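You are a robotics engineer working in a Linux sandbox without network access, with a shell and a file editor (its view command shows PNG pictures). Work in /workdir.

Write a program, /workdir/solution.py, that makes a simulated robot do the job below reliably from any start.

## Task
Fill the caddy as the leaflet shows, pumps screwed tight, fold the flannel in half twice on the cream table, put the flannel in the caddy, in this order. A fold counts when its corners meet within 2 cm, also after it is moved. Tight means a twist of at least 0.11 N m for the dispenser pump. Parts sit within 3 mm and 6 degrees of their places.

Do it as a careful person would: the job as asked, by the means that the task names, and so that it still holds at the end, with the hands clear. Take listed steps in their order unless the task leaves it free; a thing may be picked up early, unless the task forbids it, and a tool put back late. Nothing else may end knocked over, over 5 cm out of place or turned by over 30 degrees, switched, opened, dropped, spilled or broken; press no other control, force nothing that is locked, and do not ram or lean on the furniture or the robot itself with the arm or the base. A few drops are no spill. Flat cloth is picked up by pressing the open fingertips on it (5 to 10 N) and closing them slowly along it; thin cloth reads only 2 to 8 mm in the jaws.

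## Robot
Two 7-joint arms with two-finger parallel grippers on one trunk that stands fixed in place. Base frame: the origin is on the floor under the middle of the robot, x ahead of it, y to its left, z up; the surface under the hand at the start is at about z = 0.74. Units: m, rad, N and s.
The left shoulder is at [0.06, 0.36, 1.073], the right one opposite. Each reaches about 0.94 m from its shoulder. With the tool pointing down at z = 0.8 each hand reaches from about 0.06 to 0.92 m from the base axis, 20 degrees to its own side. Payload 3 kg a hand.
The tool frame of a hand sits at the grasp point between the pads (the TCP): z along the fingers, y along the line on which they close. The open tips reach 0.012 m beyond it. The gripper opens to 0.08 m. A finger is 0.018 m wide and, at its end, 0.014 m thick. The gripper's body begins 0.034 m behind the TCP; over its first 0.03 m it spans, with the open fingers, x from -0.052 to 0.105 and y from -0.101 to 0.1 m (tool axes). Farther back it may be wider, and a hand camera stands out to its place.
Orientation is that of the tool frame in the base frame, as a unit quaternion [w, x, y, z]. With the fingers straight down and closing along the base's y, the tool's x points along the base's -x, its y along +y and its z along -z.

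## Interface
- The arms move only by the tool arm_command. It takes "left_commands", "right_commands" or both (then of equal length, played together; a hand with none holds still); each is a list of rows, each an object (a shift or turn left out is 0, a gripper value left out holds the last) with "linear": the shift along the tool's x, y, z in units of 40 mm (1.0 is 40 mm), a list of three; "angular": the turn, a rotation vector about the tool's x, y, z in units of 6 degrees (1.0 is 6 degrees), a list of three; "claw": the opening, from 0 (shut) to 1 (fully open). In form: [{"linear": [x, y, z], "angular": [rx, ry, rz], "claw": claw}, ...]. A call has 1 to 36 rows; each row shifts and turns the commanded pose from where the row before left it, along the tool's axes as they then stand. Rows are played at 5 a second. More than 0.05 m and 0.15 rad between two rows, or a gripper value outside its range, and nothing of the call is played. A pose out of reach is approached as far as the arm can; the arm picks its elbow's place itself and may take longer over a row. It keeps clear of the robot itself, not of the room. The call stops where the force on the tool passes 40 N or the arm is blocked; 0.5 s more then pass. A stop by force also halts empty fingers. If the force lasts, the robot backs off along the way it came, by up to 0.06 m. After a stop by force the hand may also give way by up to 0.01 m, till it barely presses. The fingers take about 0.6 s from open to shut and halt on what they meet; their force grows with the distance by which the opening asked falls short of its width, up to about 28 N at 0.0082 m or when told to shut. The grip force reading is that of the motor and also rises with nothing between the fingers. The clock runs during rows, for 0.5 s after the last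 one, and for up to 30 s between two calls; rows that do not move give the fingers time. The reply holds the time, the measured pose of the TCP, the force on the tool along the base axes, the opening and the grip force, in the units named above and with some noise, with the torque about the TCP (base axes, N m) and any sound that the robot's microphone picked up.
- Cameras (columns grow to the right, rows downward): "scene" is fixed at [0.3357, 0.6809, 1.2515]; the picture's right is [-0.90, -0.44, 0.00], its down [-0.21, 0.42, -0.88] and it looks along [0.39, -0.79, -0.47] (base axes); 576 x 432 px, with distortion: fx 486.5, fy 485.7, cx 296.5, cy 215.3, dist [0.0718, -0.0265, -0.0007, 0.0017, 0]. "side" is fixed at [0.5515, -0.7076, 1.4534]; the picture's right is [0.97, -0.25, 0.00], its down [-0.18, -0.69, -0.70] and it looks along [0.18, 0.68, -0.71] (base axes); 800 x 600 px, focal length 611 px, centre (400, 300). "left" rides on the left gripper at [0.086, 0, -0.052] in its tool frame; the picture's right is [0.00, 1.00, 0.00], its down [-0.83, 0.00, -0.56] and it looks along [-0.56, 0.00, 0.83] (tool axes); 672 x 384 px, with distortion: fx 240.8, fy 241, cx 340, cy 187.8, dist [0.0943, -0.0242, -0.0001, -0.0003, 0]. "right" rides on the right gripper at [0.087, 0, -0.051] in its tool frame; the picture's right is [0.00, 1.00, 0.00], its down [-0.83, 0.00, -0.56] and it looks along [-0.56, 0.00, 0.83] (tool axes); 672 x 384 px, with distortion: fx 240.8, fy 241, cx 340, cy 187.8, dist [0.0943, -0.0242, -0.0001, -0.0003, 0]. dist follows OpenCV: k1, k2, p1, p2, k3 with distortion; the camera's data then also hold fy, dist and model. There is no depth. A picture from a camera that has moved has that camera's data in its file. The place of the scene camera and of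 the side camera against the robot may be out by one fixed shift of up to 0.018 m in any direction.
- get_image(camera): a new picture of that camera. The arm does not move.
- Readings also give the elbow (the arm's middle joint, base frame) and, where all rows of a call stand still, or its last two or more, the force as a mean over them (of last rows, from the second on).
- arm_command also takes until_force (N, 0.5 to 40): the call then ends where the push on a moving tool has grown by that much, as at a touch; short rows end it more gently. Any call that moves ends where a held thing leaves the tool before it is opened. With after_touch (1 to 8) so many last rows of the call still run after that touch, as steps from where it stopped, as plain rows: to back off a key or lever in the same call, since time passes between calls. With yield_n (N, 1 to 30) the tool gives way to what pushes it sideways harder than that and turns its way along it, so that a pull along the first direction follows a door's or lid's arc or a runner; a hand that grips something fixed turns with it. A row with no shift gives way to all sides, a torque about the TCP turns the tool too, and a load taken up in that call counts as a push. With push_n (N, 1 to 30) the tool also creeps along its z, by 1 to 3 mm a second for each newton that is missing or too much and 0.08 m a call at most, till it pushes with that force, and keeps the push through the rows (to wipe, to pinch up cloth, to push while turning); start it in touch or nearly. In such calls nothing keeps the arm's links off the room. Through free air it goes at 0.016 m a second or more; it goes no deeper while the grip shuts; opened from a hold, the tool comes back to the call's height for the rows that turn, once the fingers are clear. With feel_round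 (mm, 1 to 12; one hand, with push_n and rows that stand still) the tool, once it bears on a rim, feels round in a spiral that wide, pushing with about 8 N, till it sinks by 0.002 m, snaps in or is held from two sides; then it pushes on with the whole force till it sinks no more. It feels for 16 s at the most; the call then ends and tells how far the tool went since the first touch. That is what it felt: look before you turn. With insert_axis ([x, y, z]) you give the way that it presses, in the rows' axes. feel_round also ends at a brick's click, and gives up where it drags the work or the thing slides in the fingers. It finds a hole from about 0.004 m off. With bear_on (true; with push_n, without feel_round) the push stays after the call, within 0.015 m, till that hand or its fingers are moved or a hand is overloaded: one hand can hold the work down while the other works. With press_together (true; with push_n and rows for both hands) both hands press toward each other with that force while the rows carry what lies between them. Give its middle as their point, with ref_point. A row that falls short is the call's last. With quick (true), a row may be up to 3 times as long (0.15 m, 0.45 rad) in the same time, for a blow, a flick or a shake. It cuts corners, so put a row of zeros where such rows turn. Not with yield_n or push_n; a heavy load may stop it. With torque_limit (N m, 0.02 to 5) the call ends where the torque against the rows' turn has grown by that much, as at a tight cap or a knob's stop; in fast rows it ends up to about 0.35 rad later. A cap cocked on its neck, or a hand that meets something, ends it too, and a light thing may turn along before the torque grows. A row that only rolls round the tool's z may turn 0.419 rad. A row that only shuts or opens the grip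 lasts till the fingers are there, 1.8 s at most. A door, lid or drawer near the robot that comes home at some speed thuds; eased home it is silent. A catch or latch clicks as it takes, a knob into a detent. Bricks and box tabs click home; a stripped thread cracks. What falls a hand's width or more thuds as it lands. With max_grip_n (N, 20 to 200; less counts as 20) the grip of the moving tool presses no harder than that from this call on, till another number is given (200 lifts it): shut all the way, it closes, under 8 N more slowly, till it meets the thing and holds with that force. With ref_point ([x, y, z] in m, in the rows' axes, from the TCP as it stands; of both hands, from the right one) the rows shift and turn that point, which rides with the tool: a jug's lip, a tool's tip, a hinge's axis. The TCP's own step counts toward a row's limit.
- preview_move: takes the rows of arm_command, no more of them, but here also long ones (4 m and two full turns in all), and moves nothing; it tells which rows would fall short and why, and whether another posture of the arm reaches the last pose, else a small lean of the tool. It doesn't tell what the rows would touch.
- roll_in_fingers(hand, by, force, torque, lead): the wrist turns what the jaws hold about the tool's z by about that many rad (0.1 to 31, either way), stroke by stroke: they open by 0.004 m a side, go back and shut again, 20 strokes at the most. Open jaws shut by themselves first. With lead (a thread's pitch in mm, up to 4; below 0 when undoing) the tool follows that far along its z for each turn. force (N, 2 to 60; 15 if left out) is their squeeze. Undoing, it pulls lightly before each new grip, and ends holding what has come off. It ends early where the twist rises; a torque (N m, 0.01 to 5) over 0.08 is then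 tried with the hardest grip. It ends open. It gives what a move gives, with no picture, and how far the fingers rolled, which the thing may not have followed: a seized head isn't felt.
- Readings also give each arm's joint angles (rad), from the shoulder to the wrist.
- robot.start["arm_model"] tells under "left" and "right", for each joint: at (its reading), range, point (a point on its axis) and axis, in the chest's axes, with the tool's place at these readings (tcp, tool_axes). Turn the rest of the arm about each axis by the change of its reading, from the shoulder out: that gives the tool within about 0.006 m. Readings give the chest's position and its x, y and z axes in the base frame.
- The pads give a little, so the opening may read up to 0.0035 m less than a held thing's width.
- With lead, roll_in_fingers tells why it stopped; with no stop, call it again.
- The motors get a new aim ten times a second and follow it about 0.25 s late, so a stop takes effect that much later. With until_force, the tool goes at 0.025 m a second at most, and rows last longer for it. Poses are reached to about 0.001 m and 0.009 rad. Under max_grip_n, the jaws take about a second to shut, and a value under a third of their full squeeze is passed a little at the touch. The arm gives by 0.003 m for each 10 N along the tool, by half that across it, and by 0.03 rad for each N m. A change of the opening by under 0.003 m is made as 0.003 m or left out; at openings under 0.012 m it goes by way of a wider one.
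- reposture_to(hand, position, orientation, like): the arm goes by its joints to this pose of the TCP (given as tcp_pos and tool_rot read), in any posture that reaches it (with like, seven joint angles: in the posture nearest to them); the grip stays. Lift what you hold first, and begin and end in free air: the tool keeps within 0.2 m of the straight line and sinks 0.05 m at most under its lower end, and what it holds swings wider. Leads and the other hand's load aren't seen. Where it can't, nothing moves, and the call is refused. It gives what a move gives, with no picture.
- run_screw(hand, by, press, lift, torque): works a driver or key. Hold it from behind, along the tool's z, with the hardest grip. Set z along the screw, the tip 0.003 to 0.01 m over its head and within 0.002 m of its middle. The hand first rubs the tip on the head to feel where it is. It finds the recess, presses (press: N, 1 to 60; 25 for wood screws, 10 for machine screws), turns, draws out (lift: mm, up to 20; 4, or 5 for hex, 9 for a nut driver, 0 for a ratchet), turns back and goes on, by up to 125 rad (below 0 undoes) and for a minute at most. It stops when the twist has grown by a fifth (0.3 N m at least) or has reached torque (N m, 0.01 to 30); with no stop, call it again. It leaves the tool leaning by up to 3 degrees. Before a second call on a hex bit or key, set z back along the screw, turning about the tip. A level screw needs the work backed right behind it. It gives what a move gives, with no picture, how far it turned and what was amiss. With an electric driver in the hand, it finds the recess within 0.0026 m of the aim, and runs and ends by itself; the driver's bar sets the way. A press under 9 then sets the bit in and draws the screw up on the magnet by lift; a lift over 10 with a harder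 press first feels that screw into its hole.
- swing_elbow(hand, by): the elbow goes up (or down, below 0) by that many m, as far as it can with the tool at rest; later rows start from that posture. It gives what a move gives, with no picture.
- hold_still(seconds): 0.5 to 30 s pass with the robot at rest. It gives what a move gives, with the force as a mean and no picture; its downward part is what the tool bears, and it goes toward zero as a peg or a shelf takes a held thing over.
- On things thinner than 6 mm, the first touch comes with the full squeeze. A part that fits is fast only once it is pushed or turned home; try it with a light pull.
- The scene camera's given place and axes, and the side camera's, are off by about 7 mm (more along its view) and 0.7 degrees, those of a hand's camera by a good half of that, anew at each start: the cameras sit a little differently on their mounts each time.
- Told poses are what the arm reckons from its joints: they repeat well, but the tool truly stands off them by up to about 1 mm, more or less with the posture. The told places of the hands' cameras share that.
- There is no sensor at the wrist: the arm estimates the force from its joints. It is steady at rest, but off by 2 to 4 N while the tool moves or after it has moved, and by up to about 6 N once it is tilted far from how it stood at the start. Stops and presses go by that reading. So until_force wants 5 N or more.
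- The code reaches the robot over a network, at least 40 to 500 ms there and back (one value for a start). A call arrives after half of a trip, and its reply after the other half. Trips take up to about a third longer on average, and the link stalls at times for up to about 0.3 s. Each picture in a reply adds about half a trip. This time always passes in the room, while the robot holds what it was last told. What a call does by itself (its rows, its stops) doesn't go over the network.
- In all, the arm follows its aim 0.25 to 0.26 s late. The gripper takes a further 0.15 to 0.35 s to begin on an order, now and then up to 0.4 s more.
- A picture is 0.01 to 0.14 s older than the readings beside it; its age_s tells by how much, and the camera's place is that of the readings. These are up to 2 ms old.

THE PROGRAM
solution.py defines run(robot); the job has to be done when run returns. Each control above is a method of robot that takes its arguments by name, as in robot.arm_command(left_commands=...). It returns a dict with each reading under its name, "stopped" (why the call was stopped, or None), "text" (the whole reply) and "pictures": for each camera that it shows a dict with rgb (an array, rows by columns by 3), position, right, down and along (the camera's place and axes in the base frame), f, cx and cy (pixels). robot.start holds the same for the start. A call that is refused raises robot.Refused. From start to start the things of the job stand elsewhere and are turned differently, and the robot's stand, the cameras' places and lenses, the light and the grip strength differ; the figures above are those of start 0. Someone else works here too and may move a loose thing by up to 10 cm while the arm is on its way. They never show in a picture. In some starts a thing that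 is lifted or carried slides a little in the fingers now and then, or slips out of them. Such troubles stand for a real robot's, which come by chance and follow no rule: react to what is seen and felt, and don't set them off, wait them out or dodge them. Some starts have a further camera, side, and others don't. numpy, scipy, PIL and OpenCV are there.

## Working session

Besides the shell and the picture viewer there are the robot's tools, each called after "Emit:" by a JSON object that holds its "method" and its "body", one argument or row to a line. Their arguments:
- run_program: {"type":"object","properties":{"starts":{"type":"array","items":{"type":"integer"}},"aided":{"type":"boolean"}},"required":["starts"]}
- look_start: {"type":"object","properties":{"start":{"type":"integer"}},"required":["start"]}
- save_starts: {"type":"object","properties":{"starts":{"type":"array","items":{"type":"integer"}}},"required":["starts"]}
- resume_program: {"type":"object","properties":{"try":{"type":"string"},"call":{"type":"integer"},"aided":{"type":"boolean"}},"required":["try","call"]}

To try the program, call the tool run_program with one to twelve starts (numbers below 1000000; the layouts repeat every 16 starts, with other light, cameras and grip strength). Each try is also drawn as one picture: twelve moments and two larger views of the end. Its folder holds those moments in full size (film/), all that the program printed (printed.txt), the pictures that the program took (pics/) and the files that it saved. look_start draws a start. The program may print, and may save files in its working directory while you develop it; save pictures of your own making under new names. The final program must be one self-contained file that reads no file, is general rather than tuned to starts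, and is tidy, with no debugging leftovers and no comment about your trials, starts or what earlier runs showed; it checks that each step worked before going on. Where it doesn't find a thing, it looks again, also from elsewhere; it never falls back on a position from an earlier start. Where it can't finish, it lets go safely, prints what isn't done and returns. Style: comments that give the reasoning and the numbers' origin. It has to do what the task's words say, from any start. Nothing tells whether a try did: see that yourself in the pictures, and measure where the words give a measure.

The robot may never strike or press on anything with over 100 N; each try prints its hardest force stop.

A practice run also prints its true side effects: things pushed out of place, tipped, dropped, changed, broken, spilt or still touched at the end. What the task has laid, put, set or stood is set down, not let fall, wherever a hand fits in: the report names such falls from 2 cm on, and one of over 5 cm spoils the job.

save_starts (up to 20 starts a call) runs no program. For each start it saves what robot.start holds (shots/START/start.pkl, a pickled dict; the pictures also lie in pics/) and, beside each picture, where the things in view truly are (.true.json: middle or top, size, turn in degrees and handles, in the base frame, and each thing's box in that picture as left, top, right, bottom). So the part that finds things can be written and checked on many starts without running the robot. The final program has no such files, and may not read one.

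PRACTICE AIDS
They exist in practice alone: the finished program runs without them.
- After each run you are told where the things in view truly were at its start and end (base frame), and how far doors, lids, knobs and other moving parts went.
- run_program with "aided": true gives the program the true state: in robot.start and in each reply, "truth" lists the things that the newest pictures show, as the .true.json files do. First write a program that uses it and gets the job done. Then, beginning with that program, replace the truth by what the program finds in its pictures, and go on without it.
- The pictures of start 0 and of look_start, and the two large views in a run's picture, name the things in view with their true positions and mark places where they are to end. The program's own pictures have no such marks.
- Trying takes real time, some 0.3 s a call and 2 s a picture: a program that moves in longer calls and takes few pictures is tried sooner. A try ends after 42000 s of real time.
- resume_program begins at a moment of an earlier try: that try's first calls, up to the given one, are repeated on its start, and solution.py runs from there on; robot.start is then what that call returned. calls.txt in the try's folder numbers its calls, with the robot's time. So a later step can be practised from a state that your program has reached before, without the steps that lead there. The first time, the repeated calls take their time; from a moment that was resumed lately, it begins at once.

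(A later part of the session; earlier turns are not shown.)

```bash
cd /workdir; cat dev/sim.py dev/simfall.py dev/simcloth.py dev/fake.py dev/off.py /tmp/both.sh /tmp/t2.py /tmp/t4.py /tmp/v1.py py; ls runs | tail -30
```

```text
# kinematic stub with perfect perception, for the rigid steps: tests planning, reach and collisions
import sys,pickle,json,glob,time,os,io,contextlib
from off import *
import off; off.ROLL=19
def layout(k):
    if k<16:
        T={}
        for f in glob.glob(f'/workdir/shots/{k}/pics/*.true.json'):
            d=json.load(open(f)); d=d['things'] if isinstance(d,dict) else d
            T.update({t['name']:t for t in d if 'centre' in t})
        T.setdefault('pump holder',dict(centre=[0.65,-0.45],yaw=-100))
        return [Pose.standing(*T[n]['centre'][:2],T[n]['yaw']) for n in('caddy','soap bar','hand wash bottle','hand lotion bottle','pump holder')]
    r=np.random.RandomState(k); U=r.uniform
    while True:
        P=[Pose.standing(U(.79,.855),U(-.35,-.17),U(-120,-60)),Pose.standing(U(.595,.73),U(-.23,0),U(-33,33)),Pose.standing(U(.595,.73),U(-.225,-.1),U(-122,-58)),Pose.standing(U(.6,.68),U(-.33,-.275),U(-122,-53)),Pose.standing(U(.6,.725),U(-.505,-.39),U(-122,-60))]
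        W=[Thing(b,p) for b,p in zip((CADDY,SOAP,WASH,LOTION,HOLDER),P)]
        if all(max(a.gap(b.pose.points(b.body.skin)),b.gap(a.pose.points(a.body.skin)))>0.012 for a,b in itertools.combinations(W,2)): return P
class Stub:
    class Refused(Exception): pass
    def __init__(s,k):
        s.start=pickle.load(open(f'/workdir/shots/{k%16}/start.pkl','rb')); s.s={a:b for a,b in s.start.items() if a!='pictures'}; s.notes=[]; s.low=(1,None)
    def arm_command(s,**kw):
        for h in('left','right'):
            rows=kw.get(h+'_commands')
            if not rows: continue
            q=s.s[h+'_tool_rot']; R=Rotation.from_quat(list(q[1:])+[q[0]]).as_matrix(); p=np.array(s.s[h+'_tcp_pos']); hand=getattr(s.A,h)
            for r in rows:
                l=np.array(r['linear'])*.04; a=np.radians(np.array(r['angular'])*6); assert np.linalg.norm(l)<=.05 and np.linalg.norm(a)<=.15
                p=p+R@l; R=R@rotation(a); P=Pose(p,R)
                if 'claw' in r: s.s[h+'_grip_width']=r['claw']*.08 if r['claw']>0 else s.w
                if hand.stretch(P)>0.70 or not -116<hand.twist(P)*(1 if h=='right' else -1)<175: s.notes.append(('FAR',p.round(3),round(hand.stretch(P),3),round(hand.twist(P))))
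                if h=='right' and s.sc.caddy.pose is not None and not s.sliding:
                    ro=s.sc.room(P.points(gripper(round(s.s[h+'_grip_width'],3))),*([s.F.carried[0]] if s.F.carried else s.skip))
                    if ro<s.low[0]: s.low=(ro,p.round(3))
            q=Rotation.from_matrix(R).as_quat(); s.s[h+'_tool_rot']=[q[3],*q[:3]]; s.s[h+'_tcp_pos']=p; n=len(rows)
        s.s['time']+=n*.2+.8
        return dict(s.s)
    def roll_in_fingers(s,**k): s.s['right_grip_width']=0.048; return {**s.s,'fingers rolled':18.8,'stopped':'the twist at the wrist rose'}
Hand.look=lambda s:None
Scene.confirm=lambda s,t,sh:True
Scene.missing=lambda s,sh:[]
Scene.locate=lambda s,t:None
Filling.refit_in_hand=lambda s,sh,any_way:None
Filling.seen_down=lambda s,p,b:(s.hand.travel(s.hand.overhead(s.hand.pose)),True)[1]
def one(k,prep=None):
    st=Stub(k); A=st.A=Arms(st); sc=st.sc=Scene(A.right); F=st.F=Filling(A,sc); st.skip=[]; st.sliding=False; out=[]
    for t,p in zip(sc.things,layout(k)): t.pose=p
    for t,x in zip(sc.pumps,(-0.03,0.03)): t.pose=sc.holder.pose@Pose.standing(x,0,0,0.075)
    sc.home=sc.caddy.pose; sc.heaps=[Thing(Body('f','pink',[Prism(rectangle(0.2,0.22),0,0.04)]),Pose.standing(0.77,0.28,0))]
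    g=F.grasp
    def grasp(t,held,op,w):
        st.w=w; st.skip=[t]; r=g(t,held,op,w); st.sliding=t is sc.caddy; P=A.right.pose
        if not st.sliding: out.append('%s %d/%d'%(t.body.name[-4:],tilt_of(P),A.right.twist(P)))
        return r
    F.grasp=grasp; sl=F.slide
    sa=F.set_aside
    def aside(t):
        r=sa(t); out.append('ASIDE' if r else 'noaside'); return r
    F.set_aside=aside
    def slide(*goals):
        a=sc.caddy.pose; r=sl(*goals); st.sliding=False; st.skip=[]; b=sc.caddy.pose
        out.append('SLIDE(%d,%d,%d)'%(*((b.xy-a.xy)*1000),b.yaw-a.yaw))
        return r
    sd=F.straddle
    def straddle(p,b): out.append('STRADDLE'); st.skip=[p]; return sd(p,b)
    F.straddle=straddle
    F.slide=slide; t0=time.time()
    if prep: prep(sc)
    try:
        F.put_in(sc.soap)
        first=os.environ.get('LF') and F.planner.transfer(sc.lotion,alike(LOTION,F.pocket(sc.lotion)),int(os.environ['LF']))
        for part in (sc.lotion,sc.wash) if first else (sc.wash,sc.lotion): F.put_in(part)
        for b in (sc.lotion,sc.wash):
            try: F.fit_pump(b)
            except Trouble as e: out.append('RE'); F.recover(); F.fit_pump(b)
        F.put_back(); out.append('off %d,%d,%d'%(*((sc.caddy.pose.xy-sc.home.xy)*1000),sc.caddy.pose.yaw-sc.home.yaw))
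    except Trouble as e: out.append('FAIL '+str(e))
    print(k,*out,'low %.1f'%(st.low[0]*1000),st.notes[:1],'t%d cpu%d'%(st.s['time'],time.time()-t0),flush=True)
if __name__=='__main__':
    for k in eval(sys.argv[1]): one(k)
from sim import *
def prep(k):
    def f(sc):
        r=np.random.RandomState(k); which=k%4; t=[sc.soap,sc.wash,sc.lotion,sc.pumps[0]][which]
        if which>0: sc.soap.pose=sc.caddy.pose@Pose.standing(POCKET_X,0,0,FLOOR)
        if which>1: sc.wash.pose=sc.caddy.pose@Pose.standing(POCKET_X,-POCKET_Y,0,FLOOR)
        if which>2: sc.lotion.pose=sc.caddy.pose@Pose.standing(POCKET_X,POCKET_Y,0,FLOOR)
        A=[a for a in ATTITUDES[t.body] if a is not ON_END]
        while True:
            xy=np.array([r.uniform(.6,.88),r.uniform(-.42,0.0)]); t.pose=resting(t.body,yawed(r.uniform(0,360))@A[r.randint(len(A))],xy,TABLE+FLOOR*sc.caddy.under(at(xy,0)))
            P=t.pose.points(t.body.skin)
            if min(o.gap(P+[0,0,0.004]) for o in sc.known(t))>0.003 and P[:,0].min()>0.57: break
        print(k,'   fallen',t.body.name,xy,'top',round(heading(t.pose.R[:,2])),'in' if sc.caddy.under(at(xy,0)) else '')
    return f
import sim; L0=sim.layout; sim.layout=lambda k:L0((k//4*5+k)%16)
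for k in eval(sys.argv[1]): one(k,prep(k))
from sim import *
import off
d='/workdir/runs/011_start%s/'%sys.argv[1]; M=pickle.load(open(d+'mounts.pkl','rb'))
seq=iter('heap heap heap brought a0hl a0hr spread0 bhl bhr halfl halfr nearl nearr fold1 chl arc2 fold2 fold2 dhr end'.split())
def look(h):
    t=next(seq); s=load(d+f'shot_{t}.pkl',M[h.name]); assert s.raw['cam']==h.name,t
    print(t,'pose diff',(h.pose.p-s.hand.p)*1000,round(h.pose.angle_to(s.hand),1)); return s
Hand.look=look
off.T=dict(d3=0.03,z3=0.79,tilt3=0)
k=int(sys.argv[1])%16; st=Stub(k); A=st.A=Arms(st); sc=st.sc=Scene(A.right); st.sliding=True; st.w=0.007
sc.caddy.pose=layout(k)[0]; sc.lotion.pose=sc.caddy.pose@Pose.standing(POCKET_X,POCKET_Y,0,FLOOR); sc.load=[sc.lotion]
F=Folding(A,sc); F.keep_clear(); print(sc.room(np.array([[0.77,0.28,0.76]])),sc.room(np.array([[0.77,0.0,0.76]])))
F.fold(); F.lay_in_tray(); F.check_in_tray(); print(st.notes,st.s['time'],F.line)
# dry run of solution.py against a kinematic stub; pictures are replayed by tag from earlier runs
import sys,pickle,json,os,numpy as np
from scipy.spatial.transform import Rotation as Ro
k=int(sys.argv[1]) if len(sys.argv)>1 else 0
os.makedirs(f'/tmp/fake_start{k}',exist_ok=True); os.chdir(f'/tmp/fake_start{k}')
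MAP={}
class F:
    class Refused(Exception): pass
    def __init__(s):
        s.start=pickle.load(open(f'/workdir/shots/{k%16}/start.pkl','rb')); t=json.load(open(f'/workdir/shots/{k%16}/pics/000_scene.true.json')); s.start['truth']=t
        s.s={a:b for a,b in s.start.items() if a!='pictures'}; s.s['text']=''
    def arm_command(s,**kw):
        for h in('left','right'):
            rows=kw.get(h+'_commands')
            if not rows: continue
            assert len(rows)<=36
            q=s.s[h+'_tool_rot']; R=Ro.from_quat(list(q[1:])+[q[0]]).as_matrix(); p=np.array(s.s[h+'_tcp_pos'])
            for r in rows:
                l=np.array(r.get('linear',[0,0,0]))*.04; a=np.radians(np.array(r.get('angular',[0,0,0]))*6); assert np.linalg.norm(l)<=.05 and np.linalg.norm(a)<=.15
                p=p+R@l; R=R@Ro.from_rotvec(a).as_matrix()
                if 'claw' in r: s.s[h+'_grip_width']=max(r['claw']*.08,.004)
                hand=[x for x in g['S'].A.hands if x.name==h][0] if hasattr(g['S'].__dict__.get('A'),'hands') else None
            q=Ro.from_matrix(R).as_quat(); s.s[h+'_tool_rot']=[q[3],*q[:3]]; s.s[h+'_tcp_pos']=p.round(4).tolist(); n=len(rows)
            sh=np.array([0.06,0.36 if h=='left' else -0.36,1.073]); z=R[:,2]; arm=p-0.207*z-sh; st=np.hypot(arm@z,np.linalg.norm(arm-(arm@z)*z)-0.088)
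            if st>0.70: print('FAR',h,p.round(3),round(st,3))
        s.s['time']+=n*.2+.8
        return dict(s.s)
    def get_image(s,camera):
        tag=g['S'].tag; f='/workdir/runs/'+MAP.get(tag,f'{os.environ.get("SRC","008_start8")}/shot_{tag}')+'.pkl'
        return {'pictures':{camera:pickle.load(open(f,'rb')) if os.path.exists(f) else s.start['pictures'][camera]},'text':''}
g={}; exec(compile(open('/workdir/solution.py').read(),'solution.py','exec'),g)
g['Shot'].finger_mask=lambda s:np.zeros(s.size,bool)
g['run'](F())
import sys,glob,pickle,os,time; sys.path.insert(0,'/workdir/dev')
for f in sorted(glob.glob('/workdir/src/[0-9]*.py')): exec(compile(open(f).read(),f,'exec'))
from mont import mont
np.set_printoptions(precision=2,suppress=True,linewidth=200)
def load(f,mount=np.zeros(6)):
    d=pickle.load(open(f,'rb')); r=d['readings']; h=d['cam']; q=r[h+'_tool_rot']
    s=Shot(d,Pose(r[h+'_tcp_pos'],Rotation.from_quat(list(q[1:])+[q[0]]).as_matrix()),r[h+'_grip_width'],mount); s.raw=d; return s
def runs(n): return sorted(glob.glob(f'/workdir/runs/{n}_start*'),key=lambda d:int(d.split('start')[1]))
def bgr(s): return s.rgb[:,:,::-1].astype(np.uint8).copy()
COL={'wood':(0,128,255),'pink':(180,105,255),'purple':(160,0,128),'blue':(255,0,0),'green':(0,200,0),'black':(0,0,0),'cream':(255,255,255)}
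def seg(s):
    im=np.full(s.size+(3,),128,np.uint8)
    for k,c in COL.items(): im[s.mask(k)]=c
    im[s.fingers]=bgr(s)[s.fingers]; return im
def save(ims,cols,w,labels=None): cv2.imwrite('/workdir/v/a.png',mont(ims,cols,w,labels))
MOUNTS=pickle.load(open('/workdir/dev/mounts.pkl','rb')) if os.path.exists('/workdir/dev/mounts.pkl') else {}
def cload(f):
    k=int(f.split('_start')[1].split('/')[0]); s=load(f)
    if k in MOUNTS: s.remount(MOUNTS[k][s.raw['cam']])
    return s
def draw(s,fits,scale=3,crop=None,pad=25,others=()):
    im=cv2.resize(bgr(s),None,fx=scale,fy=scale,interpolation=cv2.INTER_CUBIC); U=[]
    for body,pose in fits:
        loc,n,ch=edge_points(s,body,pose,others); uv=s.project(pose.points(loc)); U.append(s.project(pose.points(body.corners)))
        for u in uv: cv2.circle(im,tuple(np.round(((u+0.5)*scale-0.5)*4).astype(int)),4,(0,0,255),-1,cv2.LINE_AA,2)
    if crop:
        U=np.vstack(U); c=(U.min(0)+U.max(0))/2; r=np.ptp(U,axis=0).max()/2+pad; r=min(r,190); c=np.clip(c,r,np.array(s.size[::-1])-r)
        im=im[int((c[1]-r)*scale):int((c[1]+r)*scale),int((c[0]-r)*scale):int((c[0]+r)*scale)]
    return im
#!/bin/bash
cd /workdir; f=${3:-dev/sim.py}
./py $f "range($1,$2,2)" > /tmp/s0.txt 2>&1 & ./py $f "range($1+1,$2,2)" > /tmp/s1.txt 2>&1; wait; sort -n /tmp/s0.txt /tmp/s1.txt
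from off import *
import re
def frame(o,c):
    m=c[:,:2].mean(0)-o.middle; a=o.yaw+90*round((heading(m)+135-o.yaw)/90); return a
def rel(c,a):
    q=(c[:,:2]-c[3,:2])@yawed(a)[:2,:2]*1000; return ' |'.join('%4d%4d'%tuple(np.round(q[i])) for i in (0,1,2))
for b in ('011','017'):
  for d in runs(b):
    L=open(d+'/log.txt').read()
    g=lambda t:(lambda m:np.array(eval(m[-1])) if m else None)(re.findall(r'^'+t+r' cloth (\[\[.*\]\])',L,re.M))
    a,e=g('fold2' if b=='011' else 'over2'),g('end')
    if a is None or e is None: continue
    m=pickle.load(open(d+'/mounts.pkl','rb')); f=max(glob.glob(d+'/shot_*.pkl'),key=os.path.getmtime) if b=='017' else d+'/shot_end.pkl'
    if not os.path.exists(f): print([os.path.basename(x) for x in glob.glob(d+'/shot_*')][-12:]); break
    s=load(f); s.remount(m[s.raw['cam']]); o=Outline(s,0.025); an=frame(o,e)
    if a[0,2]<a[1,2]: a=a[[1,0,3,2]]; e=e[[1,0,3,2]]
    print(d[14:].rjust(3),rel(a,0),' -> ',rel(e,an),' z',np.round((e[:,2]-e[3,2])*1000)[:3],round(an))
from off import *
for d in runs(sys.argv[1]):
    out=[]
    for f in sorted(glob.glob(d+'/shot_[0-9]*.pkl')):
        r=pickle.load(open(f,'rb')); t=r['readings'].get('truth'); t=t['things'] if isinstance(t,dict) else t
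        t=[x for x in t if x['name']=='flannel']
        if t: out.append((os.path.basename(f)[5:8],r['cam'][0],np.array(t[0]['own_corners']),t[0]['lies_open'],np.array(r['readings'][r['cam']+'_tcp_pos'])))
    c=out[-1][2]; order=[1,0,3,2] if c[0,2]<c[1,2] else [0,1,2,3]
    s=d.split('start')[1].rjust(3)+' n%d '%len(out)
    f=lambda v:'(%3d%4d)'%tuple(np.round(v[:2]*1000))
    for tag,cam,c,op,p in out[-4:]:
        c=c[order]
        if op>0.45 and dist(c[0],c[3])>0.2: s+=' | T-B left'+f(c[1]-c[0])+' right'+f(c[2]-c[3])
        else: s+=' | '+''.join(f(c[i]-c[3]) for i in range(3))
    print(s)
from off import *
import re
ims=[];lab=[]
for k in (100,104,111,107,108,109,110,105):
    d=f'runs/017_start{k}'; m=pickle.load(open(d+'/mounts.pkl','rb'))
    f=sorted(glob.glob(d+'/shot_*.pkl'))[-1]; s=load(f,m['right'])
    c=np.array(eval(re.search(r'end cloth (.*) open',open(d+'/log.txt').read()).group(1)))
    uv=s.project(c); S=4; im=cv2.resize(bgr(s),None,fx=S,fy=S,interpolation=cv2.INTER_CUBIC)
    for i,u in enumerate(uv): cv2.circle(im,tuple(((u+.5)*S).astype(int)),3,[(0,0,255),(0,255,0),(255,0,0),(0,0,0)][i],-1)
    m0=(s.project(c.mean(0)+[0.05,0.05,0])*S).astype(int); ims.append(im[max(m0[1]-380,0):m0[1]+380,m0[0]-420:m0[0]+420]); lab.append(str(k))
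save(ims,4,420,lab)
#!/bin/bash
cd /workdir; PYTHONPATH=$PYTHONPATH:/workdir/dev exec python3 "$@"
013_start3
014_start12
015_start100
015_start101
016_start101
017_start100
017_start101
017_start102
017_start103
017_start104
017_start105
017_start106
017_start107
017_start108
017_start109
017_start110
017_start111
018_start0
018_start16
018_start20
018_start21
018_start32
018_start36
018_start37
018_start4
018_start48
018_start5
018_start52
018_start53
019_start32
```

```bash
cd /workdir; for k in 103 106; do echo == $k; grep -n -E "slid|DONE|!|over[0-9]|pinched" runs/017_start$k/log.txt | cut -c1-230 | tail -42 | head -30; done
```

```text
== 103
67:DONE put_in hand wash #57 t=96
74:DONE recover #68 t=127
75:slid True grip [ 0.    -0.095  0.024] 0 0 miss [-0.    -0.002] 0 to [ 0.6809 -0.1315] -98 #68 t=127
89:DONE put_in hand lotion #81 t=151
109:DONE fit_pump hand lotion #96 t=260
129:DONE fit_pump hand wash #111 t=372
136:DONE recover #123 t=407
137:slid True grip [ 0.    -0.095  0.024] 0 0 miss [ 0.    -0.001] 0 to [ 0.8179 -0.2132] -88 #123 t=407
138:DONE put_back #123 t=407
140:over0 cloth [[0.864, 0.296, 0.744], [0.808, 0.173, 0.743], [0.818, 0.22, 0.769], [0.692, 0.39, 0.743]] open 0.31 top 0.798 #125 t=409.7
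141:over0 #125 t=410 gaps [48, 89, 135, 196, 212, 246] ('sides', array([0.1841, 0.1984]), 'area 0.0236', 'folds', None, array([0.7699, 0.2804]))
143:DONE drag_out #132 t=425
145:over0 cloth [[0.647, 0.298, 0.743], [0.812, 0.262, 0.743], [0.854, 0.147, 0.745], [0.649, 0.038, 0.743]] open 0.53 top 0.784 #134 t=429.2
146:over0 #134 t=429 gaps [122, 169, 232, 256, 260, 277] ('sides', array([0.2204, 0.2833]), 'area 0.0408', 'folds', None, array([0.7208, 0.1754]))
149:  pinched 1 [0.0043, 0.0065] #142 t=441
150:DONE spread #145 t=452
151:  ! overview an arm fell short of its aim #146 t=456
152:DONE put_down #146 t=456
154:over0 cloth [[0.825, 0.276, 0.766], [0.631, 0.244, 0.743], [0.701, -0.026, 0.743], [0.857, 0.015, 0.743]] open 0.76 top 0.779 #148 t=456.8
155:over0 #148 t=457 gaps [161, 197, 263, 279, 322, 326] ('sides', array([0.2492, 0.2786]), 'area 0.0614', 'folds', None, array([0.7697, 0.1339]))
158:  ! pinch the flannel lies where the hand cannot take it #151 t=460
159:DONE put_down #151 t=460
161:over0 cloth [[0.825, 0.276, 0.766], [0.631, 0.244, 0.743], [0.701, -0.026, 0.743], [0.857, 0.015, 0.743]] open 0.76 top 0.779 #153 t=464.6
162:over0 #153 t=465 gaps [161, 197, 263, 279, 322, 326] ('sides', array([0.2501, 0.2793]), 'area 0.0615', 'folds', None, array([0.77  , 0.1342]))
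165:  ! pinch the flannel lies where the hand cannot take it #156 t=468
166:DONE put_down #156 t=468
168:over0 cloth [[0.825, 0.276, 0.766], [0.631, 0.244, 0.743], [0.701, -0.026, 0.743], [0.857, 0.015, 0.743]] open 0.76 top 0.779 #158 t=471.1
169:over0 #158 t=471 gaps [161, 197, 263, 279, 322, 326] ('sides', array([0.2503, 0.2796]), 'area 0.0614', 'folds', None, array([0.7698, 0.1343]))
172:  ! pinch the flannel lies where the hand cannot take it #161 t=474
173:DONE put_down #161 t=474
== 106
53:DONE put_in soap #44 t=86
67:DONE put_in hand wash #57 t=108
74:DONE recover #68 t=133
75:slid True grip [ 0.    -0.095  0.024] 0 0 miss [0.001 0.   ] -1 to [ 0.6916 -0.1554] -97 #68 t=133
89:DONE put_in hand lotion #81 t=156
109:DONE fit_pump hand lotion #96 t=270
129:DONE fit_pump hand wash #111 t=385
136:DONE recover #122 t=416
137:slid True grip [ 0.    -0.095  0.024] 0 0 miss [0.    0.002] 0 to [ 0.7867 -0.1959] -89 #122 t=416
138:DONE put_back #122 t=416
140:over0 cloth [[0.864, 0.297, 0.744], [0.808, 0.173, 0.743], [0.818, 0.22, 0.769], [0.692, 0.39, 0.743]] open 0.31 top 0.798 #124 t=418.9
141:over0 #124 t=419 gaps [48, 90, 136, 196, 212, 246] ('sides', array([0.1833, 0.1992]), 'area 0.0236', 'folds', None, array([0.769 , 0.2796]))
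143:DONE drag_out #131 t=441
145:over0 cloth [[0.658, 0.305, 0.743], [0.827, 0.261, 0.743], [0.768, 0.243, 0.777], [0.653, 0.042, 0.743]] open 0.4 top 0.789 #133 t=445.2
146:over0 #133 t=445 gaps [62, 126, 175, 232, 263, 280] ('sides', array([0.1711, 0.2705]), 'area 0.0311', 'folds', None, array([0.7184, 0.1935]))
149:  pinched 1 [0.0046, 0.0069] #141 t=458
151:  ! spread stopped in row 19 (right hand): the arm was blocked (hand on something outside); the commanded pose is now the measured one #143 t=467
156:DONE put_down #147 t=472
159:over0 cloth [[0.879, 0.309, 0.747], [0.614, 0.26, 0.743], [0.679, -0.009, 0.743], [0.943, 0.046, 0.75]] open 0.99 top 0.75 #149 t=476.5
160:over0 #149 t=476 gaps [269, 270, 271, 277, 376, 392] ('sides', array([0.2803, 0.2887]), 'area 0.0759', 'folds', 0, array([0.7782, 0.1518]))
164:  ! pinch the flannel lies where the hand cannot take it #152 t=480
165:DONE put_down #152 t=480
168:over0 cloth [[0.879, 0.309, 0.747], [0.614, 0.26, 0.743], [0.679, -0.009, 0.743], [0.943, 0.046, 0.75]] open 0.99 top 0.75 #154 t=484.4
169:over0 #154 t=484 gaps [269, 270, 271, 277, 376, 392] ('sides', array([0.2801, 0.2881]), 'area 0.0759', 'folds', 0, array([0.7779, 0.152 ]))
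173:  ! pinch the flannel lies where the hand cannot take it #157 t=488
174:DONE put_down #157 t=488
177:over0 cloth [[0.879, 0.309, 0.747], [0.614, 0.26, 0.743], [0.679, -0.009, 0.743], [0.943, 0.046, 0.75]] open 0.99 top 0.75 #159 t=491.8
178:over0 #159 t=492 gaps [269, 270, 271, 277, 376, 392] ('sides', array([0.2796, 0.288 ]), 'area 0.0758', 'folds', 0, array([0.7779, 0.152 ]))
182:  ! pinch the flannel lies where the hand cannot take it #162 t=495
183:DONE put_down #162 t=495
```

```bash
cd /workdir; cat dev/e12.py dev/e13.py | head -120; /tmp/both.sh 0 16 | cut -c1-250
```

```text
# ---- carry trials on the table
STARTS=[0,4,5,16,20,21,32,36,37,48,52,53]
def gaps(c): return np.round(sorted(np.linalg.norm((c[i]-c[j])[:2])*1000 for i in range(4) for j in range(i))).astype(int).tolist()
def look(h,tag): S.tag=tag; return h.look()
ORDER=None
def state(F,tag):
    global ORDER
    S.tag=tag; o=F.overview(); c=S.cloth()
    if ORDER is None: ORDER=[1,0,3,2] if c[0,2]<c[1,2] else [0,1,2,3]
    c=c[ORDER]; m=c[:,:2].mean(0)-o.middle; a=o.yaw+90*round((heading(m)+135-o.yaw)/90)
    q=(c[:,:2]-c[3,:2])@yawed(a)[:2,:2]*1000
    log('STATE',tag,np.round(q[:3]).astype(int).tolist(),'z',np.round((c[:3,2]-c[3,2])*1000).astype(int).tolist(),'gap',gaps(c)[-1],'yaw %.0f'%wrap(a),'sides',o.sides.round(3),o.middle.round(3),'t',S.last['time'])
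    F.left.move(REST['left'])
    return o,wrap(a),gaps(c)[-1]
def release(A,R,final,tilt3,W=0.07):
    e=towards(final); w0=R.width; n=8; c0=R.aim.R[:,1]*np.sign(R.aim.R[:2,1]@e); inner=R.aim.p+c0*w0/2+R.aim.R[:,2]*TIP
    path=[]
    for k in list(range(0,n+1))+[n]:
        wk=w0+(W-w0)*k/n; Rk=tipped(tilt3*k/n,final+180)@R.aim.R; ck=Rk[:,1]*np.sign(Rk[:2,1]@e); path.append(Pose(inner-ck*wk/2-Rk[:,2]*TIP+[0,0,0.0002*(k==0)],Rk))
    A.play({R:path},[w0+(W-w0)*k/n for k in range(1,n+1)]+[None]*2,pressing=True)
def trial(A,F,o,yaw,tag,mode,d=0.07,op=0.078,z=0.768,tilt=14,reach=0.09):
    R=A.right; turn,side={'near':(0,-1),'right':(90,1),'diag':(45,-1)}[mode]; inward=yaw+turn; u=towards(inward)
    corner=o.points[o.farthest(yaw-135)]
    edge=corner+u*0.004 if mode=='diag' else o.edge_point(corner,towards(inward-90*side),d,-u)
    PINCHES[4]=(op,0.011,0.012,9)
    R.travel(jaw(edge+u*0.03,TABLE+0.11,inward,side))
    F.pinch({R:(edge,inward,side)},4); look(R,tag+'p'); log('  pinched',R.width,S.thing('flannel')[0])
    grip=edge+u*(op-0.018); final=turn; away=towards(final); end=np.array([0.68,0.07])+(yawed(-yaw)@at(grip-o.middle,0))[:2]
    def over(xy,z,angle=final): return {R:R.leaning(at(xy,z),angle-90*side)}
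    if mode=='diag': reach+=0.03
    up=0.04*(mode=='diag')
    F.carry([over(grip+u*0.03,0.83,inward),over(grip+u*0.05,0.95,inward)],4,speed=0.1)
    F.carry([over(end+away*reach,0.95),over(end+away*reach,0.9+up)],4,speed=0.15,settle=3); look(R,tag+'h'); log('  hanging',R.width,R.pose.p,S.thing('flannel')[0])
    F.carry([over(end+away*(reach-0.005),0.856+up),over(end+away*0.012,0.799),over(end,0.789),over(end,z)],4,speed=0.07,settle=1,pressing=True); look(R,tag+'l'); S.cloth('  laid')
    release(A,R,final,tilt); look(R,tag+'o'); S.cloth('  opened')
    R.move(R.aim.shifted(UP*0.06),speed=0.08)
def stroke(A,F,o,yaw,tag,z,shift):
    R=A.right; corner=o.points[o.farthest(yaw-135)]; p=corner+towards(yaw)*0.03+towards(yaw+90)*0.045
    pose=Pose(at(p,z+TIP),tool(yaw+90)); R.travel(pose.raised_to(0.8),0.0); R.move(pose,speed=0.04,settle=2,pressing=True); log('  pressed',R.force,R.pose.p[2]-TIP); look(R,tag+'p'); S.cloth('  pressed')
    R.move(pose.shifted(at(towards(yaw-90)*shift,0)),speed=0.02,settle=2,pressing=True); look(R,tag+'l'); S.cloth('  stroked'); R.move(R.aim.shifted(UP*0.05),speed=0.08)
def jog(A,F,o,yaw,tag,shift):
    R=A.right; corner=o.points[o.farthest(yaw-135)]; p=corner+towards(yaw)*0.035+towards(yaw-90)*0.018
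    pose=Pose(at(p,TABLE+0.002+TIP),tool(yaw+90)); R.travel(pose.raised_to(0.8),0.02); R.move(pose,speed=0.06,settle=1)
    R.move(pose.shifted(at(towards(yaw+90)*(0.009+shift),0)),speed=0.02,settle=2); look(R,tag+'l'); S.cloth('  jogged'); R.move(pose,pose.shifted(UP*0.05),speed=0.08)
VARIANTS={'n7lo':dict(mode='near'),'n7hi':dict(mode='near',z=0.784,tilt=0),'r7lo':dict(mode='right'),'diag':dict(mode='diag'),
          'n7drag':dict(mode='near',reach=0.125),'n7op':dict(mode='near',op=0.067)}
def run(robot):
    S_=globals()['S']=Spy(robot); A=Arms(S); sc=Scene(A.right); F=Folding(A,sc); t0=time.time(); k=STARTS.index(start_number())
    try:
        A.left.travel(REST['left']); sc.calibrate(); sc.calibrate_by_caddy(A.left); pickle.dump({'right':A.right.mount,'left':A.left.mount},open('mounts.pkl','wb'))
        sc.load=[Thing(SOAP,Pose.standing(0.7,-0.3,0))]
        SHAPES[2]=(0.12,0.165,0.13,0.175)
        retried(F.fold,F.put_down,3)
        o,yaw,g=state(F,'fold'); out=[g]; names=list(VARIANTS); names=names[k%6:]+names[:k%6]
        if k>=6: names=names[:1]+names[:0:-1]
        for n,name in enumerate(names):
            if g>45: break
            try: trial(A,F,o,yaw,f't{n}',**VARIANTS[name])
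            except Trouble as e: log('  !',name,e); F.put_down()
            o,yaw,g=state(F,f't{n}_{name}'); out.append(g)
        if g<45:
            stroke(A,F,o,yaw,'s',[0.764,0.76,0.756][k%3],0.012); o,yaw,g=state(F,'s%d'%(k%3))
            jog(A,F,o,yaw,'j',0.012); state(F,'jog')
        print(out)
    except Exception as e: log(traceback.format_exc()); print('EXC',str(e)[:80])
    print(round(time.time()-t0),S.last['time'])
# ---- carry trials from a resumed folded state
MOUNTS={32:{'right': [-0.00414, 0.00159, -0.00414, -0.00306, 0.0012, 0.00397], 'left': [0.0003, -0.0001, -0.00955, 0.00346, -0.00384, -0.00511]},
20:{'right': [-0.00053, -0.00399, 0.00198, -0.00737, 0.00127, 0.00364], 'left': [-8e-05, 0.00032, 0.00327, -0.00875, -0.0123, 0.00317]},
4:{'right': [0.00363, -0.00032, -0.00228, -0.00293, 0.00378, -5e-05], 'left': [-0.00147, -0.00273, 0.00108, -0.0027, 0.01164, 0.0031]}}
def top(A,F,o,yaw,tag,u=0.07,v=0.07,turn=0,op=0.08,push=14,z0=0.757,side=-1,shut=0.0,rows=10):
    R=A.right; corner=o.points[o.farthest(yaw-135)]; p=corner+towards(yaw)*u+towards(yaw+90)*v
    pose=jaw(p,z0+TIP,yaw+turn,side); R.travel(pose.raised_to(0.82),op); R.move(pose,speed=0.05,settle=1)
    A.call('arm_command',right_commands=[{}]*6,push_n=push); log('  pressed',R.force,R.pose.p[2]-TIP); zp=R.pose.p[2]
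    A.call('arm_command',right_commands=[{'claw':w/WIDE,'linear':[0.005*(-1)**k,0,0]} for k,w in enumerate(list(np.linspace(op,0.02,rows+1)[1:])+[0,0,0])],push_n=push)
    log('  shut',R.force,R.pose.p[2]-TIP,R.width,A.stopped); look(R,tag+'s'); S.cloth('  shut')
    R.move(R.pose.shifted(UP*0.03),speed=0.06,settle=1); look(R,tag+'p'); log('  pinched',R.width,S.thing('flannel')[0])
    end=p+np.array([0.68,0.07])-o.middle; off=o.middle-p; far=end+off*1.6
    R.move(R.pose.raised_to(0.92),Pose(at(far+[0,-0.03],0.92),pose.R),Pose(at(far,0.9),pose.R),speed=0.13,settle=2); look(R,tag+'h'); log('  hanging',R.width,R.pose.p,S.thing('flannel')[0])
    R.move(Pose(at(far,0.82+np.linalg.norm(off)),pose.R),Pose(at(end,0.79),pose.R),Pose(at(end,zp+0.004),pose.R),speed=0.06,settle=1,pressing=True); look(R,tag+'l'); S.cloth('  laid')
    ws=np.linspace(R.width,WIDE,9)[1:]
    A.play({R:[R.aim.shifted(UP*0.0003*(k%2)) for k in range(10)]},[*ws,None,None],pressing=True); look(R,tag+'o'); S.cloth('  opened')
    R.move(R.aim.shifted(UP*0.06),speed=0.08)
def run(robot):
    import os
    globals()['S']=Spy(robot); st=dict(robot.start)
    if 'arm_model' not in st: st['arm_model']={h:{'point':[[0,0,0],[0.06,s*0.36,0]]} for h,s in(('left',1),('right',-1))}; S.start=st
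    A=Arms(S); sc=Scene(A.right); F=Folding(A,sc); t0=time.time(); k=start_number(); batch=int(os.path.basename(os.getcwd())[:3])
    for h in A.hands: h.mount[:]=MOUNTS[k][h.name]
    F.folds=2; F.last_y=0.07; fn,kw=PLAN[batch]; log(batch,fn.__name__,kw)
    try:
        o,yaw,g=state(F,'fold')
        try: fn(A,F,o,yaw,'t0',**kw)
        except Trouble as e: log('  !',e); F.put_down()
        state(F,'t0_x')
    except Exception as e: log(traceback.format_exc()); print('EXC',str(e)[:80])
    print(round(time.time()-t0),time.strftime('%X'))
0 SLIDE(-36,17,40) soap 9/64 wash 0/-14 tion 0/-90 pump 0/2 STRADDLE pump 0/8 STRADDLE SLIDE(13,-17,-29) off -23,0,10 low 3.4 [] t146 cpu7
1 soap 0/-101 wash 0/-5 tion 10/-73 SLIDE(-15,53,-10) SLIDE(-109,-2,-29) pump 0/23 STRADDLE pump 0/29 STRADDLE SLIDE(125,-30,40) off 0,20,0 low 3.5 [] t159 cpu5
2 SLIDE(-30,-45,30) soap 0/-8 wash 0/-106 tion 10/2 SLIDE(-73,0,-19) pump 0/16 STRADDLE pump 0/22 STRADDLE SLIDE(83,24,-9) off -19,-19,0 low 3.5 [] t162 cpu11
3 soap 19/74 wash 0/48 SLIDE(0,80,0) SLIDE(-159,0,0) tion 0/-19 pump 0/6 STRADDLE pump 0/11 STRADDLE SLIDE(156,-79,9) off -3,0,10 low 3.5 [] t169 cpu11
4 SLIDE(-46,-75,20) soap 19/-9 wash 0/-6 tion 0/-18 SLIDE(-20,39,0) pump 0/-11 STRADDLE pump 0/-5 STRADDLE SLIDE(0,59,0) SLIDE(46,-4,-19) off -20,19,0 low 3.4 [] t169 cpu12
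5 soap 9/-110 wash 0/-18 SLIDE(-136,80,-9) tion 0/-80 pump 0/2 STRADDLE pump 0/7 STRADDLE SLIDE(113,-78,19) off -23,2,10 low 3.5 [] t155 cpu9
6 soap 19/-87 wash 0/6 SLIDE(-143,96,10) tion 0/0 pump 0/2 STRADDLE pump 0/7 STRADDLE SLIDE(76,-140,10) SLIDE(66,44,-20) off 0,0,0 low 3.4 [] t164 cpu12
7 soap 19/-88 wash 0/-13 SLIDE(-140,80,0) tion 0/-96 pump 0/26 STRADDLE pump 0/2 STRADDLE SLIDE(136,-80,9) off -3,0,10 low 3.4 [] t158 cpu11
8 soap 19/-111 wash 0/57 SLIDE(-23,236,9) SLIDE(-163,-20,10) tion 0/-21 pump 0/8 STRADDLE pump 0/13 STRADDLE SLIDE(63,-159,-10) SLIDE(123,-56,-9) off 0,0,0 low 3.4 [] t191 cpu14
9 soap 0/52 wash 0/-94 SLIDE(-69,134,20) tion 0/-71 pump 0/0 STRADDLE pump 0/6 STRADDLE SLIDE(49,-134,-19) off -20,0,0 low 3.4 [] t150 cpu7
10 soap 9/-53 wash 0/-8 SLIDE(-99,20,0) tion 0/-74 pump 0/21 STRADDLE pump 0/27 STRADDLE SLIDE(96,-40,9) off -3,-20,10 low 3.5 [] t150 cpu10
11 SLIDE(-50,-86,30) soap 0/37 wash 0/6 tion 9/31 SLIDE(-28,130,19) pump 0/6 STRADDLE pump 0/12 STRADDLE SLIDE(78,-44,-49) off 0,0,0 low 3.4 [] t163 cpu18
12 SLIDE(-34,-89,40) soap 0/61 wash 0/-89 tion 9/11 SLIDE(-109,62,-29) pump 0/25 STRADDLE pump 0/1 STRADDLE SLIDE(140,0,0) off -4,-26,10 low 3.4 [] t162 cpu15
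13 soap 0/77 wash 0/-15 SLIDE(-16,179,-10) SLIDE(-71,-48,30) tion 0/-72 pump 0/21 STRADDLE pump 0/-3 STRADDLE SLIDE(64,-126,-10) off -23,3,10 low 3.4 [] t163 cpu10
14 SLIDE(-53,-1,40) soap 0/-74 wash 0/-3 tion 9/53 pump 0/0 STRADDLE pump 0/5 STRADDLE SLIDE(50,-3,-30) off -3,-4,10 low 3.0 [] t153 cpu11
15 SLIDE(-23,-99,10) soap 29/-43 wash 0/-4 SLIDE(-16,259,-10) SLIDE(-139,0,0) tion 0/-103 pump 0/18 STRADDLE pump 0/23 STRADDLE SLIDE(160,40,0) SLIDE(0,-200,0) off -20,0,0 low 3.4 [] t195 cpu18
```

```bash
cd /workdir; grep -l -E "slipped|left the tool" runs/*/log.txt; echo; grep -E "slipped" runs/01*/log.txt | cut -c1-200; echo; ls -d runs/01[2-7]*
```

```text
runs/006_start14/log.txt
runs/007_start1/log.txt
runs/007_start4/log.txt
runs/007_start8/log.txt
runs/007_start9/log.txt
runs/009_start37/log.txt
runs/010_start16/log.txt
runs/011_start16/log.txt
runs/011_start32/log.txt
runs/017_start102/log.txt
runs/017_start104/log.txt
runs/017_start109/log.txt
runs/018_start5/log.txt
runs/018_start53/log.txt

runs/017_start102/log.txt:  ! move_to the pump slipped out of the fingers #115 t=324
runs/017_start104/log.txt:  ! move_to the hand wash slipped out of the fingers #50 t=110
runs/017_start109/log.txt:  ! move_to the soap slipped out of the fingers #37 t=77
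runs/017_start109/log.txt:  ! move_to the hand lotion slipped out of the fingers #134 t=276

runs/012_start12
runs/012_start3
runs/013_start12
runs/013_start3
runs/014_start12
runs/015_start100
runs/015_start101
runs/016_start101
runs/017_start100
runs/017_start101
runs/017_start102
runs/017_start103
runs/017_start104
runs/017_start105
runs/017_start106
runs/017_start107
runs/017_start108
runs/017_start109
runs/017_start110
runs/017_start111
```

```bash
cd /workdir; sed -n '/slipped/,$p' runs/017_start102/log.txt | grep -v shot | cut -c1-200 | head -60
```

```text
  ! move_to the pump slipped out of the fingers #115 t=324
  fit True [0.95, 0.95, 0.95] a0.93 caddy e=1.1,-0.5,0.0 y0.2 tilt 0/0.0
  fit True [0.79, 0.8, 0.8] a1.00 pump holder e=0.7,-0.4,0.5 y-0.2 tilt 0/0.0
  fit True [0.46, 0.5, 0.68] a0.84 pump e=-1.2,-3.1,2.3 y-7.8 tilt 71/74.3
DONE recover #127 t=343
  ! fit_pump the pump cannot be taken where it is #127 t=343
DONE recover #127 t=343
  ! fit_pump the pump cannot be taken where it is #127 t=343
DONE recover #127 t=343
  ! fit_pump the pump cannot be taken where it is #127 t=343
DONE recover #127 t=343
  ! fit_pump the pump cannot be taken where it is #127 t=343
DONE recover #127 t=343
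  ! fit_pump the pump cannot be taken where it is #127 t=343
DONE recover #127 t=343
  ! fit_pump the pump cannot be taken where it is #127 t=343
```

```bash
cd /workdir; grep -E -B2 -A3 "left the tool" runs/018_start5/log.txt runs/018_start53/log.txt | cut -c1-220; for k in 104 109; do sed -n '/slipped/,$p' runs/017_start$k/log.txt | grep -v -E "shot|over|cloth|lower" | cut -c1-170 | head -14; done; sed -n '/lotion slipped/,$p' runs/017_start109/log.txt | grep -v -E "shot|over|cloth|lower" | cut -c1-170 | head -24
```

```text
runs/018_start5/log.txt-#19 shot 008 left
runs/018_start5/log.txt-#21 shot 009 left
runs/018_start5/log.txt:#24 t=43.8 stopped in row 4 (left hand): the held thing left the tool; the commanded pose is now the measured one
runs/018_start5/log.txt-#29 shot 010 left
runs/018_start5/log.txt-#31 shot 011 left
runs/018_start5/log.txt-#32 shot 012 right
--
runs/018_start53/log.txt-#19 shot 008 left
runs/018_start53/log.txt-#21 shot 009 left
runs/018_start53/log.txt:#24 t=49.0 stopped in row 4 (left hand): the held thing left the tool; the commanded pose is now the measured one
runs/018_start53/log.txt-#29 shot 010 left
runs/018_start53/log.txt-#31 shot 011 left
runs/018_start53/log.txt-#32 shot 012 right
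  ! move_to the hand wash slipped out of the fingers #50 t=110
#51 t=110.5 stopped in row 1 (right hand): the held thing left the tool; the commanded pose is now the measured one
  fit True [1.0, 1.0, 1.0] a0.99 caddy e=0.6,-0.4,-0.0 y0.2 tilt 0/0.0
  fit True [0.8, 0.81, 0.81] a0.91 hand wash e=1.3,0.7,0.0 y2.2 tilt 90/90.0
  fit True [0.96, 0.96, 0.96] a0.97 hand lotion e=1.2,-0.1,-0.0 y-0.9 tilt 0/0.0
  fit True [0.81, 0.81, 0.81] a0.93 pump holder e=0.6,0.0,0.5 y-0.3 tilt 0/0.0
  fit False [0.52, 0.56, 0.59] a0.92 pump e=34.9,187.1,-52.7 y82.4 tilt 0/90.0
  fit False [0.36, 0.56, 0.69] a0.00 pump e=34.9,187.1,-52.7 y82.4 tilt 0/90.0
  fit True [0.56, 0.58, 0.67] a0.78 pump e=-2.2,9.3,11.9 y-6.7 tilt 0/6.9
  fit True [0.81, 0.91, 0.94] a0.92 pump e=0.9,-0.2,0.5 y1.1 tilt 0/0.0
  fit True [0.98, 0.98, 0.98] a0.95 pump e=0.8,-0.1,0.5 y-0.3 tilt 0/0.0
move hand wash cost 158 w 0.046 op 0.070 pick [ 0.6626 -0.0674  0.763 ] 68 50 put 0 40 #88 t=193
  fit True [0.91] a0.50 hand wash e=0.1,1.0,0.0 y2.2 tilt 90/90.0
  descend True dz -0.5 w 0.07 [-2.1  1.3  0.7] #91 t=205
  ! move_to the soap slipped out of the fingers #37 t=77
  fit True [0.96, 0.96, 0.96] a1.00 caddy e=-0.7,-0.4,0.0 y-0.1 tilt 0/0.0
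  fit True [1.0, 1.0, 1.0] a1.00 soap e=-0.6,-0.0,0.0 y-0.2 tilt 90/90.0
  fit True [0.95, 0.95, 0.95] a0.79 hand wash e=-0.1,-0.9,-0.0 y-1.0 tilt 0/0.0
  fit True [0.89, 0.89, 0.89] a0.99 hand lotion e=-0.6,-0.7,-0.0 y0.9 tilt 0/0.0
  fit True [0.35, 0.62, 0.62] a0.93 pump holder e=-0.7,-0.8,0.5 y-0.7 tilt 0/0.0
  fit True [0.97, 0.97, 0.97] a0.90 pump e=-0.4,-0.6,0.5 y1.3 tilt 0/0.0
  fit True [0.95, 0.95, 0.96] a0.82 pump e=0.4,-0.4,0.5 y0.8 tilt 0/0.0
move soap cost 160 w 0.046 op 0.070 pick [ 0.7374 -0.0788  0.759 ] 95 50 put 0 40 #66 t=133
  fit True [1.0] a1.00 soap e=-0.5,0.2,0.0 y-0.4 tilt 90/90.0
  descend True dz 0.3 w 0.0696 [-3.  -1.  -1.3] #69 t=147
  jaws [0.54, 0.54, 0.4] soap e=-0.3,0.3,0.6 y0.0 tilt 180/179.8 -> soap e=-0.3,0.3,0.6 y0.0 tilt 180/179.8
#75 t=159.4 stopped in row 4 (right hand): the force on the tool changed by as much as was asked; the commanded pose now lies on the row's line, as far along as the tool 
  descend False dz 5.4 w 0.046 [-5.   1.7 -0.4] #75 t=159
  ! move_to the hand lotion slipped out of the fingers #134 t=276
  fit True [0.93, 0.93, 0.93] a1.00 caddy e=-0.7,-1.2,-0.0 y-0.3 tilt 0/0.0
  fit True [0.91, 0.91, 0.92] a1.00 hand lotion e=-0.6,0.1,0.1 y1.5 tilt 0/0.2
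  fit True [0.23, 0.68, 0.68] a0.97 pump holder e=-0.5,-1.2,0.5 y-0.5 tilt 0/0.0
  fit True [0.97, 0.97, 0.97] a0.87 pump e=-0.4,-0.6,0.5 y1.6 tilt 0/0.0
  fit True [0.96, 0.96, 0.96] a0.93 pump e=0.2,-0.4,0.5 y0.8 tilt 0/0.0
move hand lotion cost 37 w 0.046 op 0.070 pick [ 0.6183 -0.3019  0.8121] -66 0 put 3 0 #155 t=316
  fit True [0.92] a1.00 hand lotion e=-0.5,-0.0,0.1 y0.3 tilt 0/0.2
  descend True dz -0.4 w 0.07 [-1.4  1.4  1.8] #158 t=328
  fit True [0.92] a0.99 caddy e=-1.0,-1.0,-0.0 y-0.3 tilt 0/0.0
  jaws [0.71, 0.42, 0.42] hand lotion e=-0.5,0.6,-0.3 y-0.2 tilt 0/0.2 -> hand lotion e=-0.5,0.6,-0.3 y-0.2 tilt 0/0.2
#164 t=341.7 stopped in row 9 (right hand): the force on the tool changed by as much as was asked; the commanded pose now lies on the row's line, as far along as the tool
  descend False dz 5.3 w 0.046 [-1.   2.1 -0.6] #164 t=342
moved hand lotion #164 t=342
  fit True [0.9] a1.00 caddy e=-1.7,-0.3,-0.0 y-0.2 tilt 0/0.0
  fit True [0.89] a0.64 hand lotion e=-0.1,-0.2,-0.0 y-0.1 tilt 0/0.0
DONE put_in hand lotion #168 t=346
move pump cost 49 w 0.031 op 0.041 pick [ 0.6428 -0.3931  0.8305] 22 0 put 3 0 #168 t=346
  fit True [0.86] a0.89 pump e=1.1,-0.0,0.5 y-0.5 tilt 0/0.0
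  descend True dz -0.1 w 0.041 [-2.3  2.   0.1] #171 t=353
  fit True [0.94] a1.00 caddy e=-1.4,-0.4,-0.0 y-0.2 tilt 0/0.0
  fit True [0.98] a0.69 hand lotion e=-0.5,-0.1,-0.0 y-0.1 tilt 0/0.0
  jaws [0.7, 0.7, 0.34] pump e=-0.7,1.6,-0.3 y-12.3 tilt 0/0.2 -> pump e=-0.7,1.6,-0.3 y-12.3 tilt 0/0.2
#177 t=366.4 stopped in row 16 (right hand): the force on the tool changed by as much as was asked; the commanded pose now lies on the row's line, as far along as the too
```

```bash
cd /workdir; for k in 5 21 53; do grep -E "^#2[2-7] " runs/018_start$k/rows.txt | sed 's/j=\[[^]]*\]//' | cut -c1-200; echo; done; for f in runs/006_start14 runs/007_start{1,4,8,9} runs/009_start37 runs/010_start16 runs/011_start{16,32}; do echo $f; grep -E "slipped|left the tool" $f/log.txt | cut -c1-120; done
```

```text
#22 t=39.7 arm_ l3 p=[0.7063, 0.3747, 0.767] F=[-0.4, 0.4, 0.3] w=0.04 g=0.1  
#23 t=41.2 arm_ l3 p=[0.7077, 0.3728, 0.7563] F=[-1.7, 1.0, 5.0] w=0.04 g=0.6  
#24 t=43.8 arm_ l8 p=[0.7087, 0.3724, 0.7575] F=[-0.1, -0.7, 2.0] w=0.0125 g=1.3  stopped in row 4 (left hand): the held thing left the tool; the commanded pose is now the measured one
#25 t=45.4 arm_ l1 p=[0.7088, 0.3724, 0.758] F=[-0.4, -0.5, 3.6] w=0.005 g=24.4  
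#26 t=51.2 arm_ l25 p=[0.6597, 0.026, 0.7634] F=[0.1, 1.1, -0.9] w=0.0045 g=23.1  
#27 t=52.8 arm_ l1 p=[0.6591, 0.0253, 0.7644] F=[1.1, 0.8, -0.2] w=0.0595 g=0.0  

#22 t=36.5 arm_ l3 p=[0.7101, 0.3754, 0.7683] F=[-1.8, -1.0, -0.2] w=0.0402 g=0.0  
#23 t=37.9 arm_ l3 p=[0.7088, 0.3751, 0.7562] F=[-0.6, -0.6, 4.5] w=0.0402 g=0.2  
#24 t=41.1 arm_ l8 p=[0.7095, 0.3738, 0.7576] F=[-0.5, -2.0, 6.9] w=0.0047 g=29.3  
#25 t=46.8 arm_ l25 p=[0.6604, 0.0253, 0.7657] F=[0.5, -0.1, 0.5] w=0.0043 g=29.7  
#26 t=48.3 arm_ l1 p=[0.66, 0.0246, 0.7655] F=[-0.7, -1.0, 0.4] w=0.0601 g=0.1  
#27 t=52.4 arm_ l17 p=[0.6586, 0.1343, 1.02] F=[-0.3, -0.8, -0.2] w=0.08 g=0.1  r17 p=[0.5002, -0.3299, 1.0303] F=[-0.8, -0.4, -1.3] w=0.08 g=0.1 j=[0.255, -0.274, -0.182, 2.477, -0.065, 0.935, -0.408

#22 t=44.3 arm_ l3 p=[0.7077, 0.3736, 0.768] F=[1.0, -2.3, 0.0] w=0.04 g=0.0  
#23 t=46.0 arm_ l3 p=[0.709, 0.3737, 0.7562] F=[-1.6, -1.8, 7.5] w=0.0401 g=0.5  
#24 t=49.0 arm_ l8 p=[0.7115, 0.3729, 0.7596] F=[0.4, -2.4, 1.8] w=0.0142 g=0.7  stopped in row 4 (left hand): the held thing left the tool; the commanded pose is now the measured one
#25 t=50.8 arm_ l1 p=[0.7103, 0.3723, 0.7587] F=[0.5, -2.7, 3.4] w=0.0041 g=42.6  
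#26 t=56.9 arm_ l25 p=[0.6591, 0.0243, 0.7631] F=[0.0, -0.8, 1.7] w=0.0037 g=42.6  
#27 t=58.9 arm_ l1 p=[0.6587, 0.0247, 0.7632] F=[-0.2, -1.4, 1.7] w=0.0595 g=0.0  

runs/006_start14
STOPPED stopped in row 3 (left hand): the held thing left the tool; the commanded pose is now the 
runs/007_start1
STOPPED stopped in row 3 (left hand): the held thing left the tool; the commanded pose is now the 
runs/007_start4
 t=84.8 left p=[0.5662, 0.2125, 0.7563] q=[0.002, 0.464, 0.886, 0.002] F=[2.0, 0.5, 0.9] M=[-0.16, 0.16, 0.15] w=0.013 g
 t=84.8 right p=[0.6121, 0.0001, 0.7566] q=[0.001, -0.679, 0.734, 0.001] F=[-0.2, -0.3, 1.8] M=[0.05, 0.01, -0.01] w=0.0
STOPPED stopped in row 2 (right hand): the held thing left the tool; the commanded pose is now the
 t=85.7 left p=[0.5651, 0.2124, 0.803] q=[0.001, 0.464, 0.886, 0.001] F=[1.5, -0.3, -0.8] M=[-0.06, 0.2, 0.08] w=0.0125 
 t=85.7 right p=[0.6119, -0.0009, 0.8032] q=[0.001, -0.679, 0.734, 0.001] F=[0.5, 1.0, -0.3] M=[-0.21, 0.08, 0.05] w=0.0
STOPPED stopped in row 3 (left hand): the held thing left the tool; the commanded pose is now the 
runs/007_start8
STOPPED stopped in row 10 (left hand): the held thing left the tool; the commanded pose is now the
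runs/007_start9
STOPPED stopped in row 5 (right hand): the held thing left the tool; the commanded pose is now the
 t=108.5 left p=[0.6409, 0.2625, 0.7564] q=[0.004, 0.742, 0.671, 0.003] F=[0.4, 1.9, 1.8] M=[-0.28, -0.22, -0.09] w=0.01
 t=108.5 right p=[0.618, 0.0163, 0.7568] q=[0.002, -0.67, 0.743, -0.004] F=[-0.2, -0.5, 1.7] M=[-0.04, 0.0, 0.15] w=0.01
runs/009_start37
#46 t=89.2 stopped in row 5 (right hand): the held thing left the tool; the commanded pose is now the measured one
runs/010_start16
#20 t=39.4 stopped in row 4 (left hand): the held thing left the tool; the commanded pose is now the measured one
runs/011_start16
#20 t=38.3 stopped in row 4 (left hand): the held thing left the tool; the commanded pose is now the measured one
runs/011_start32
#20 t=38.1 stopped in row 4 (left hand): the held thing left the tool; the commanded pose is now the measured one
```

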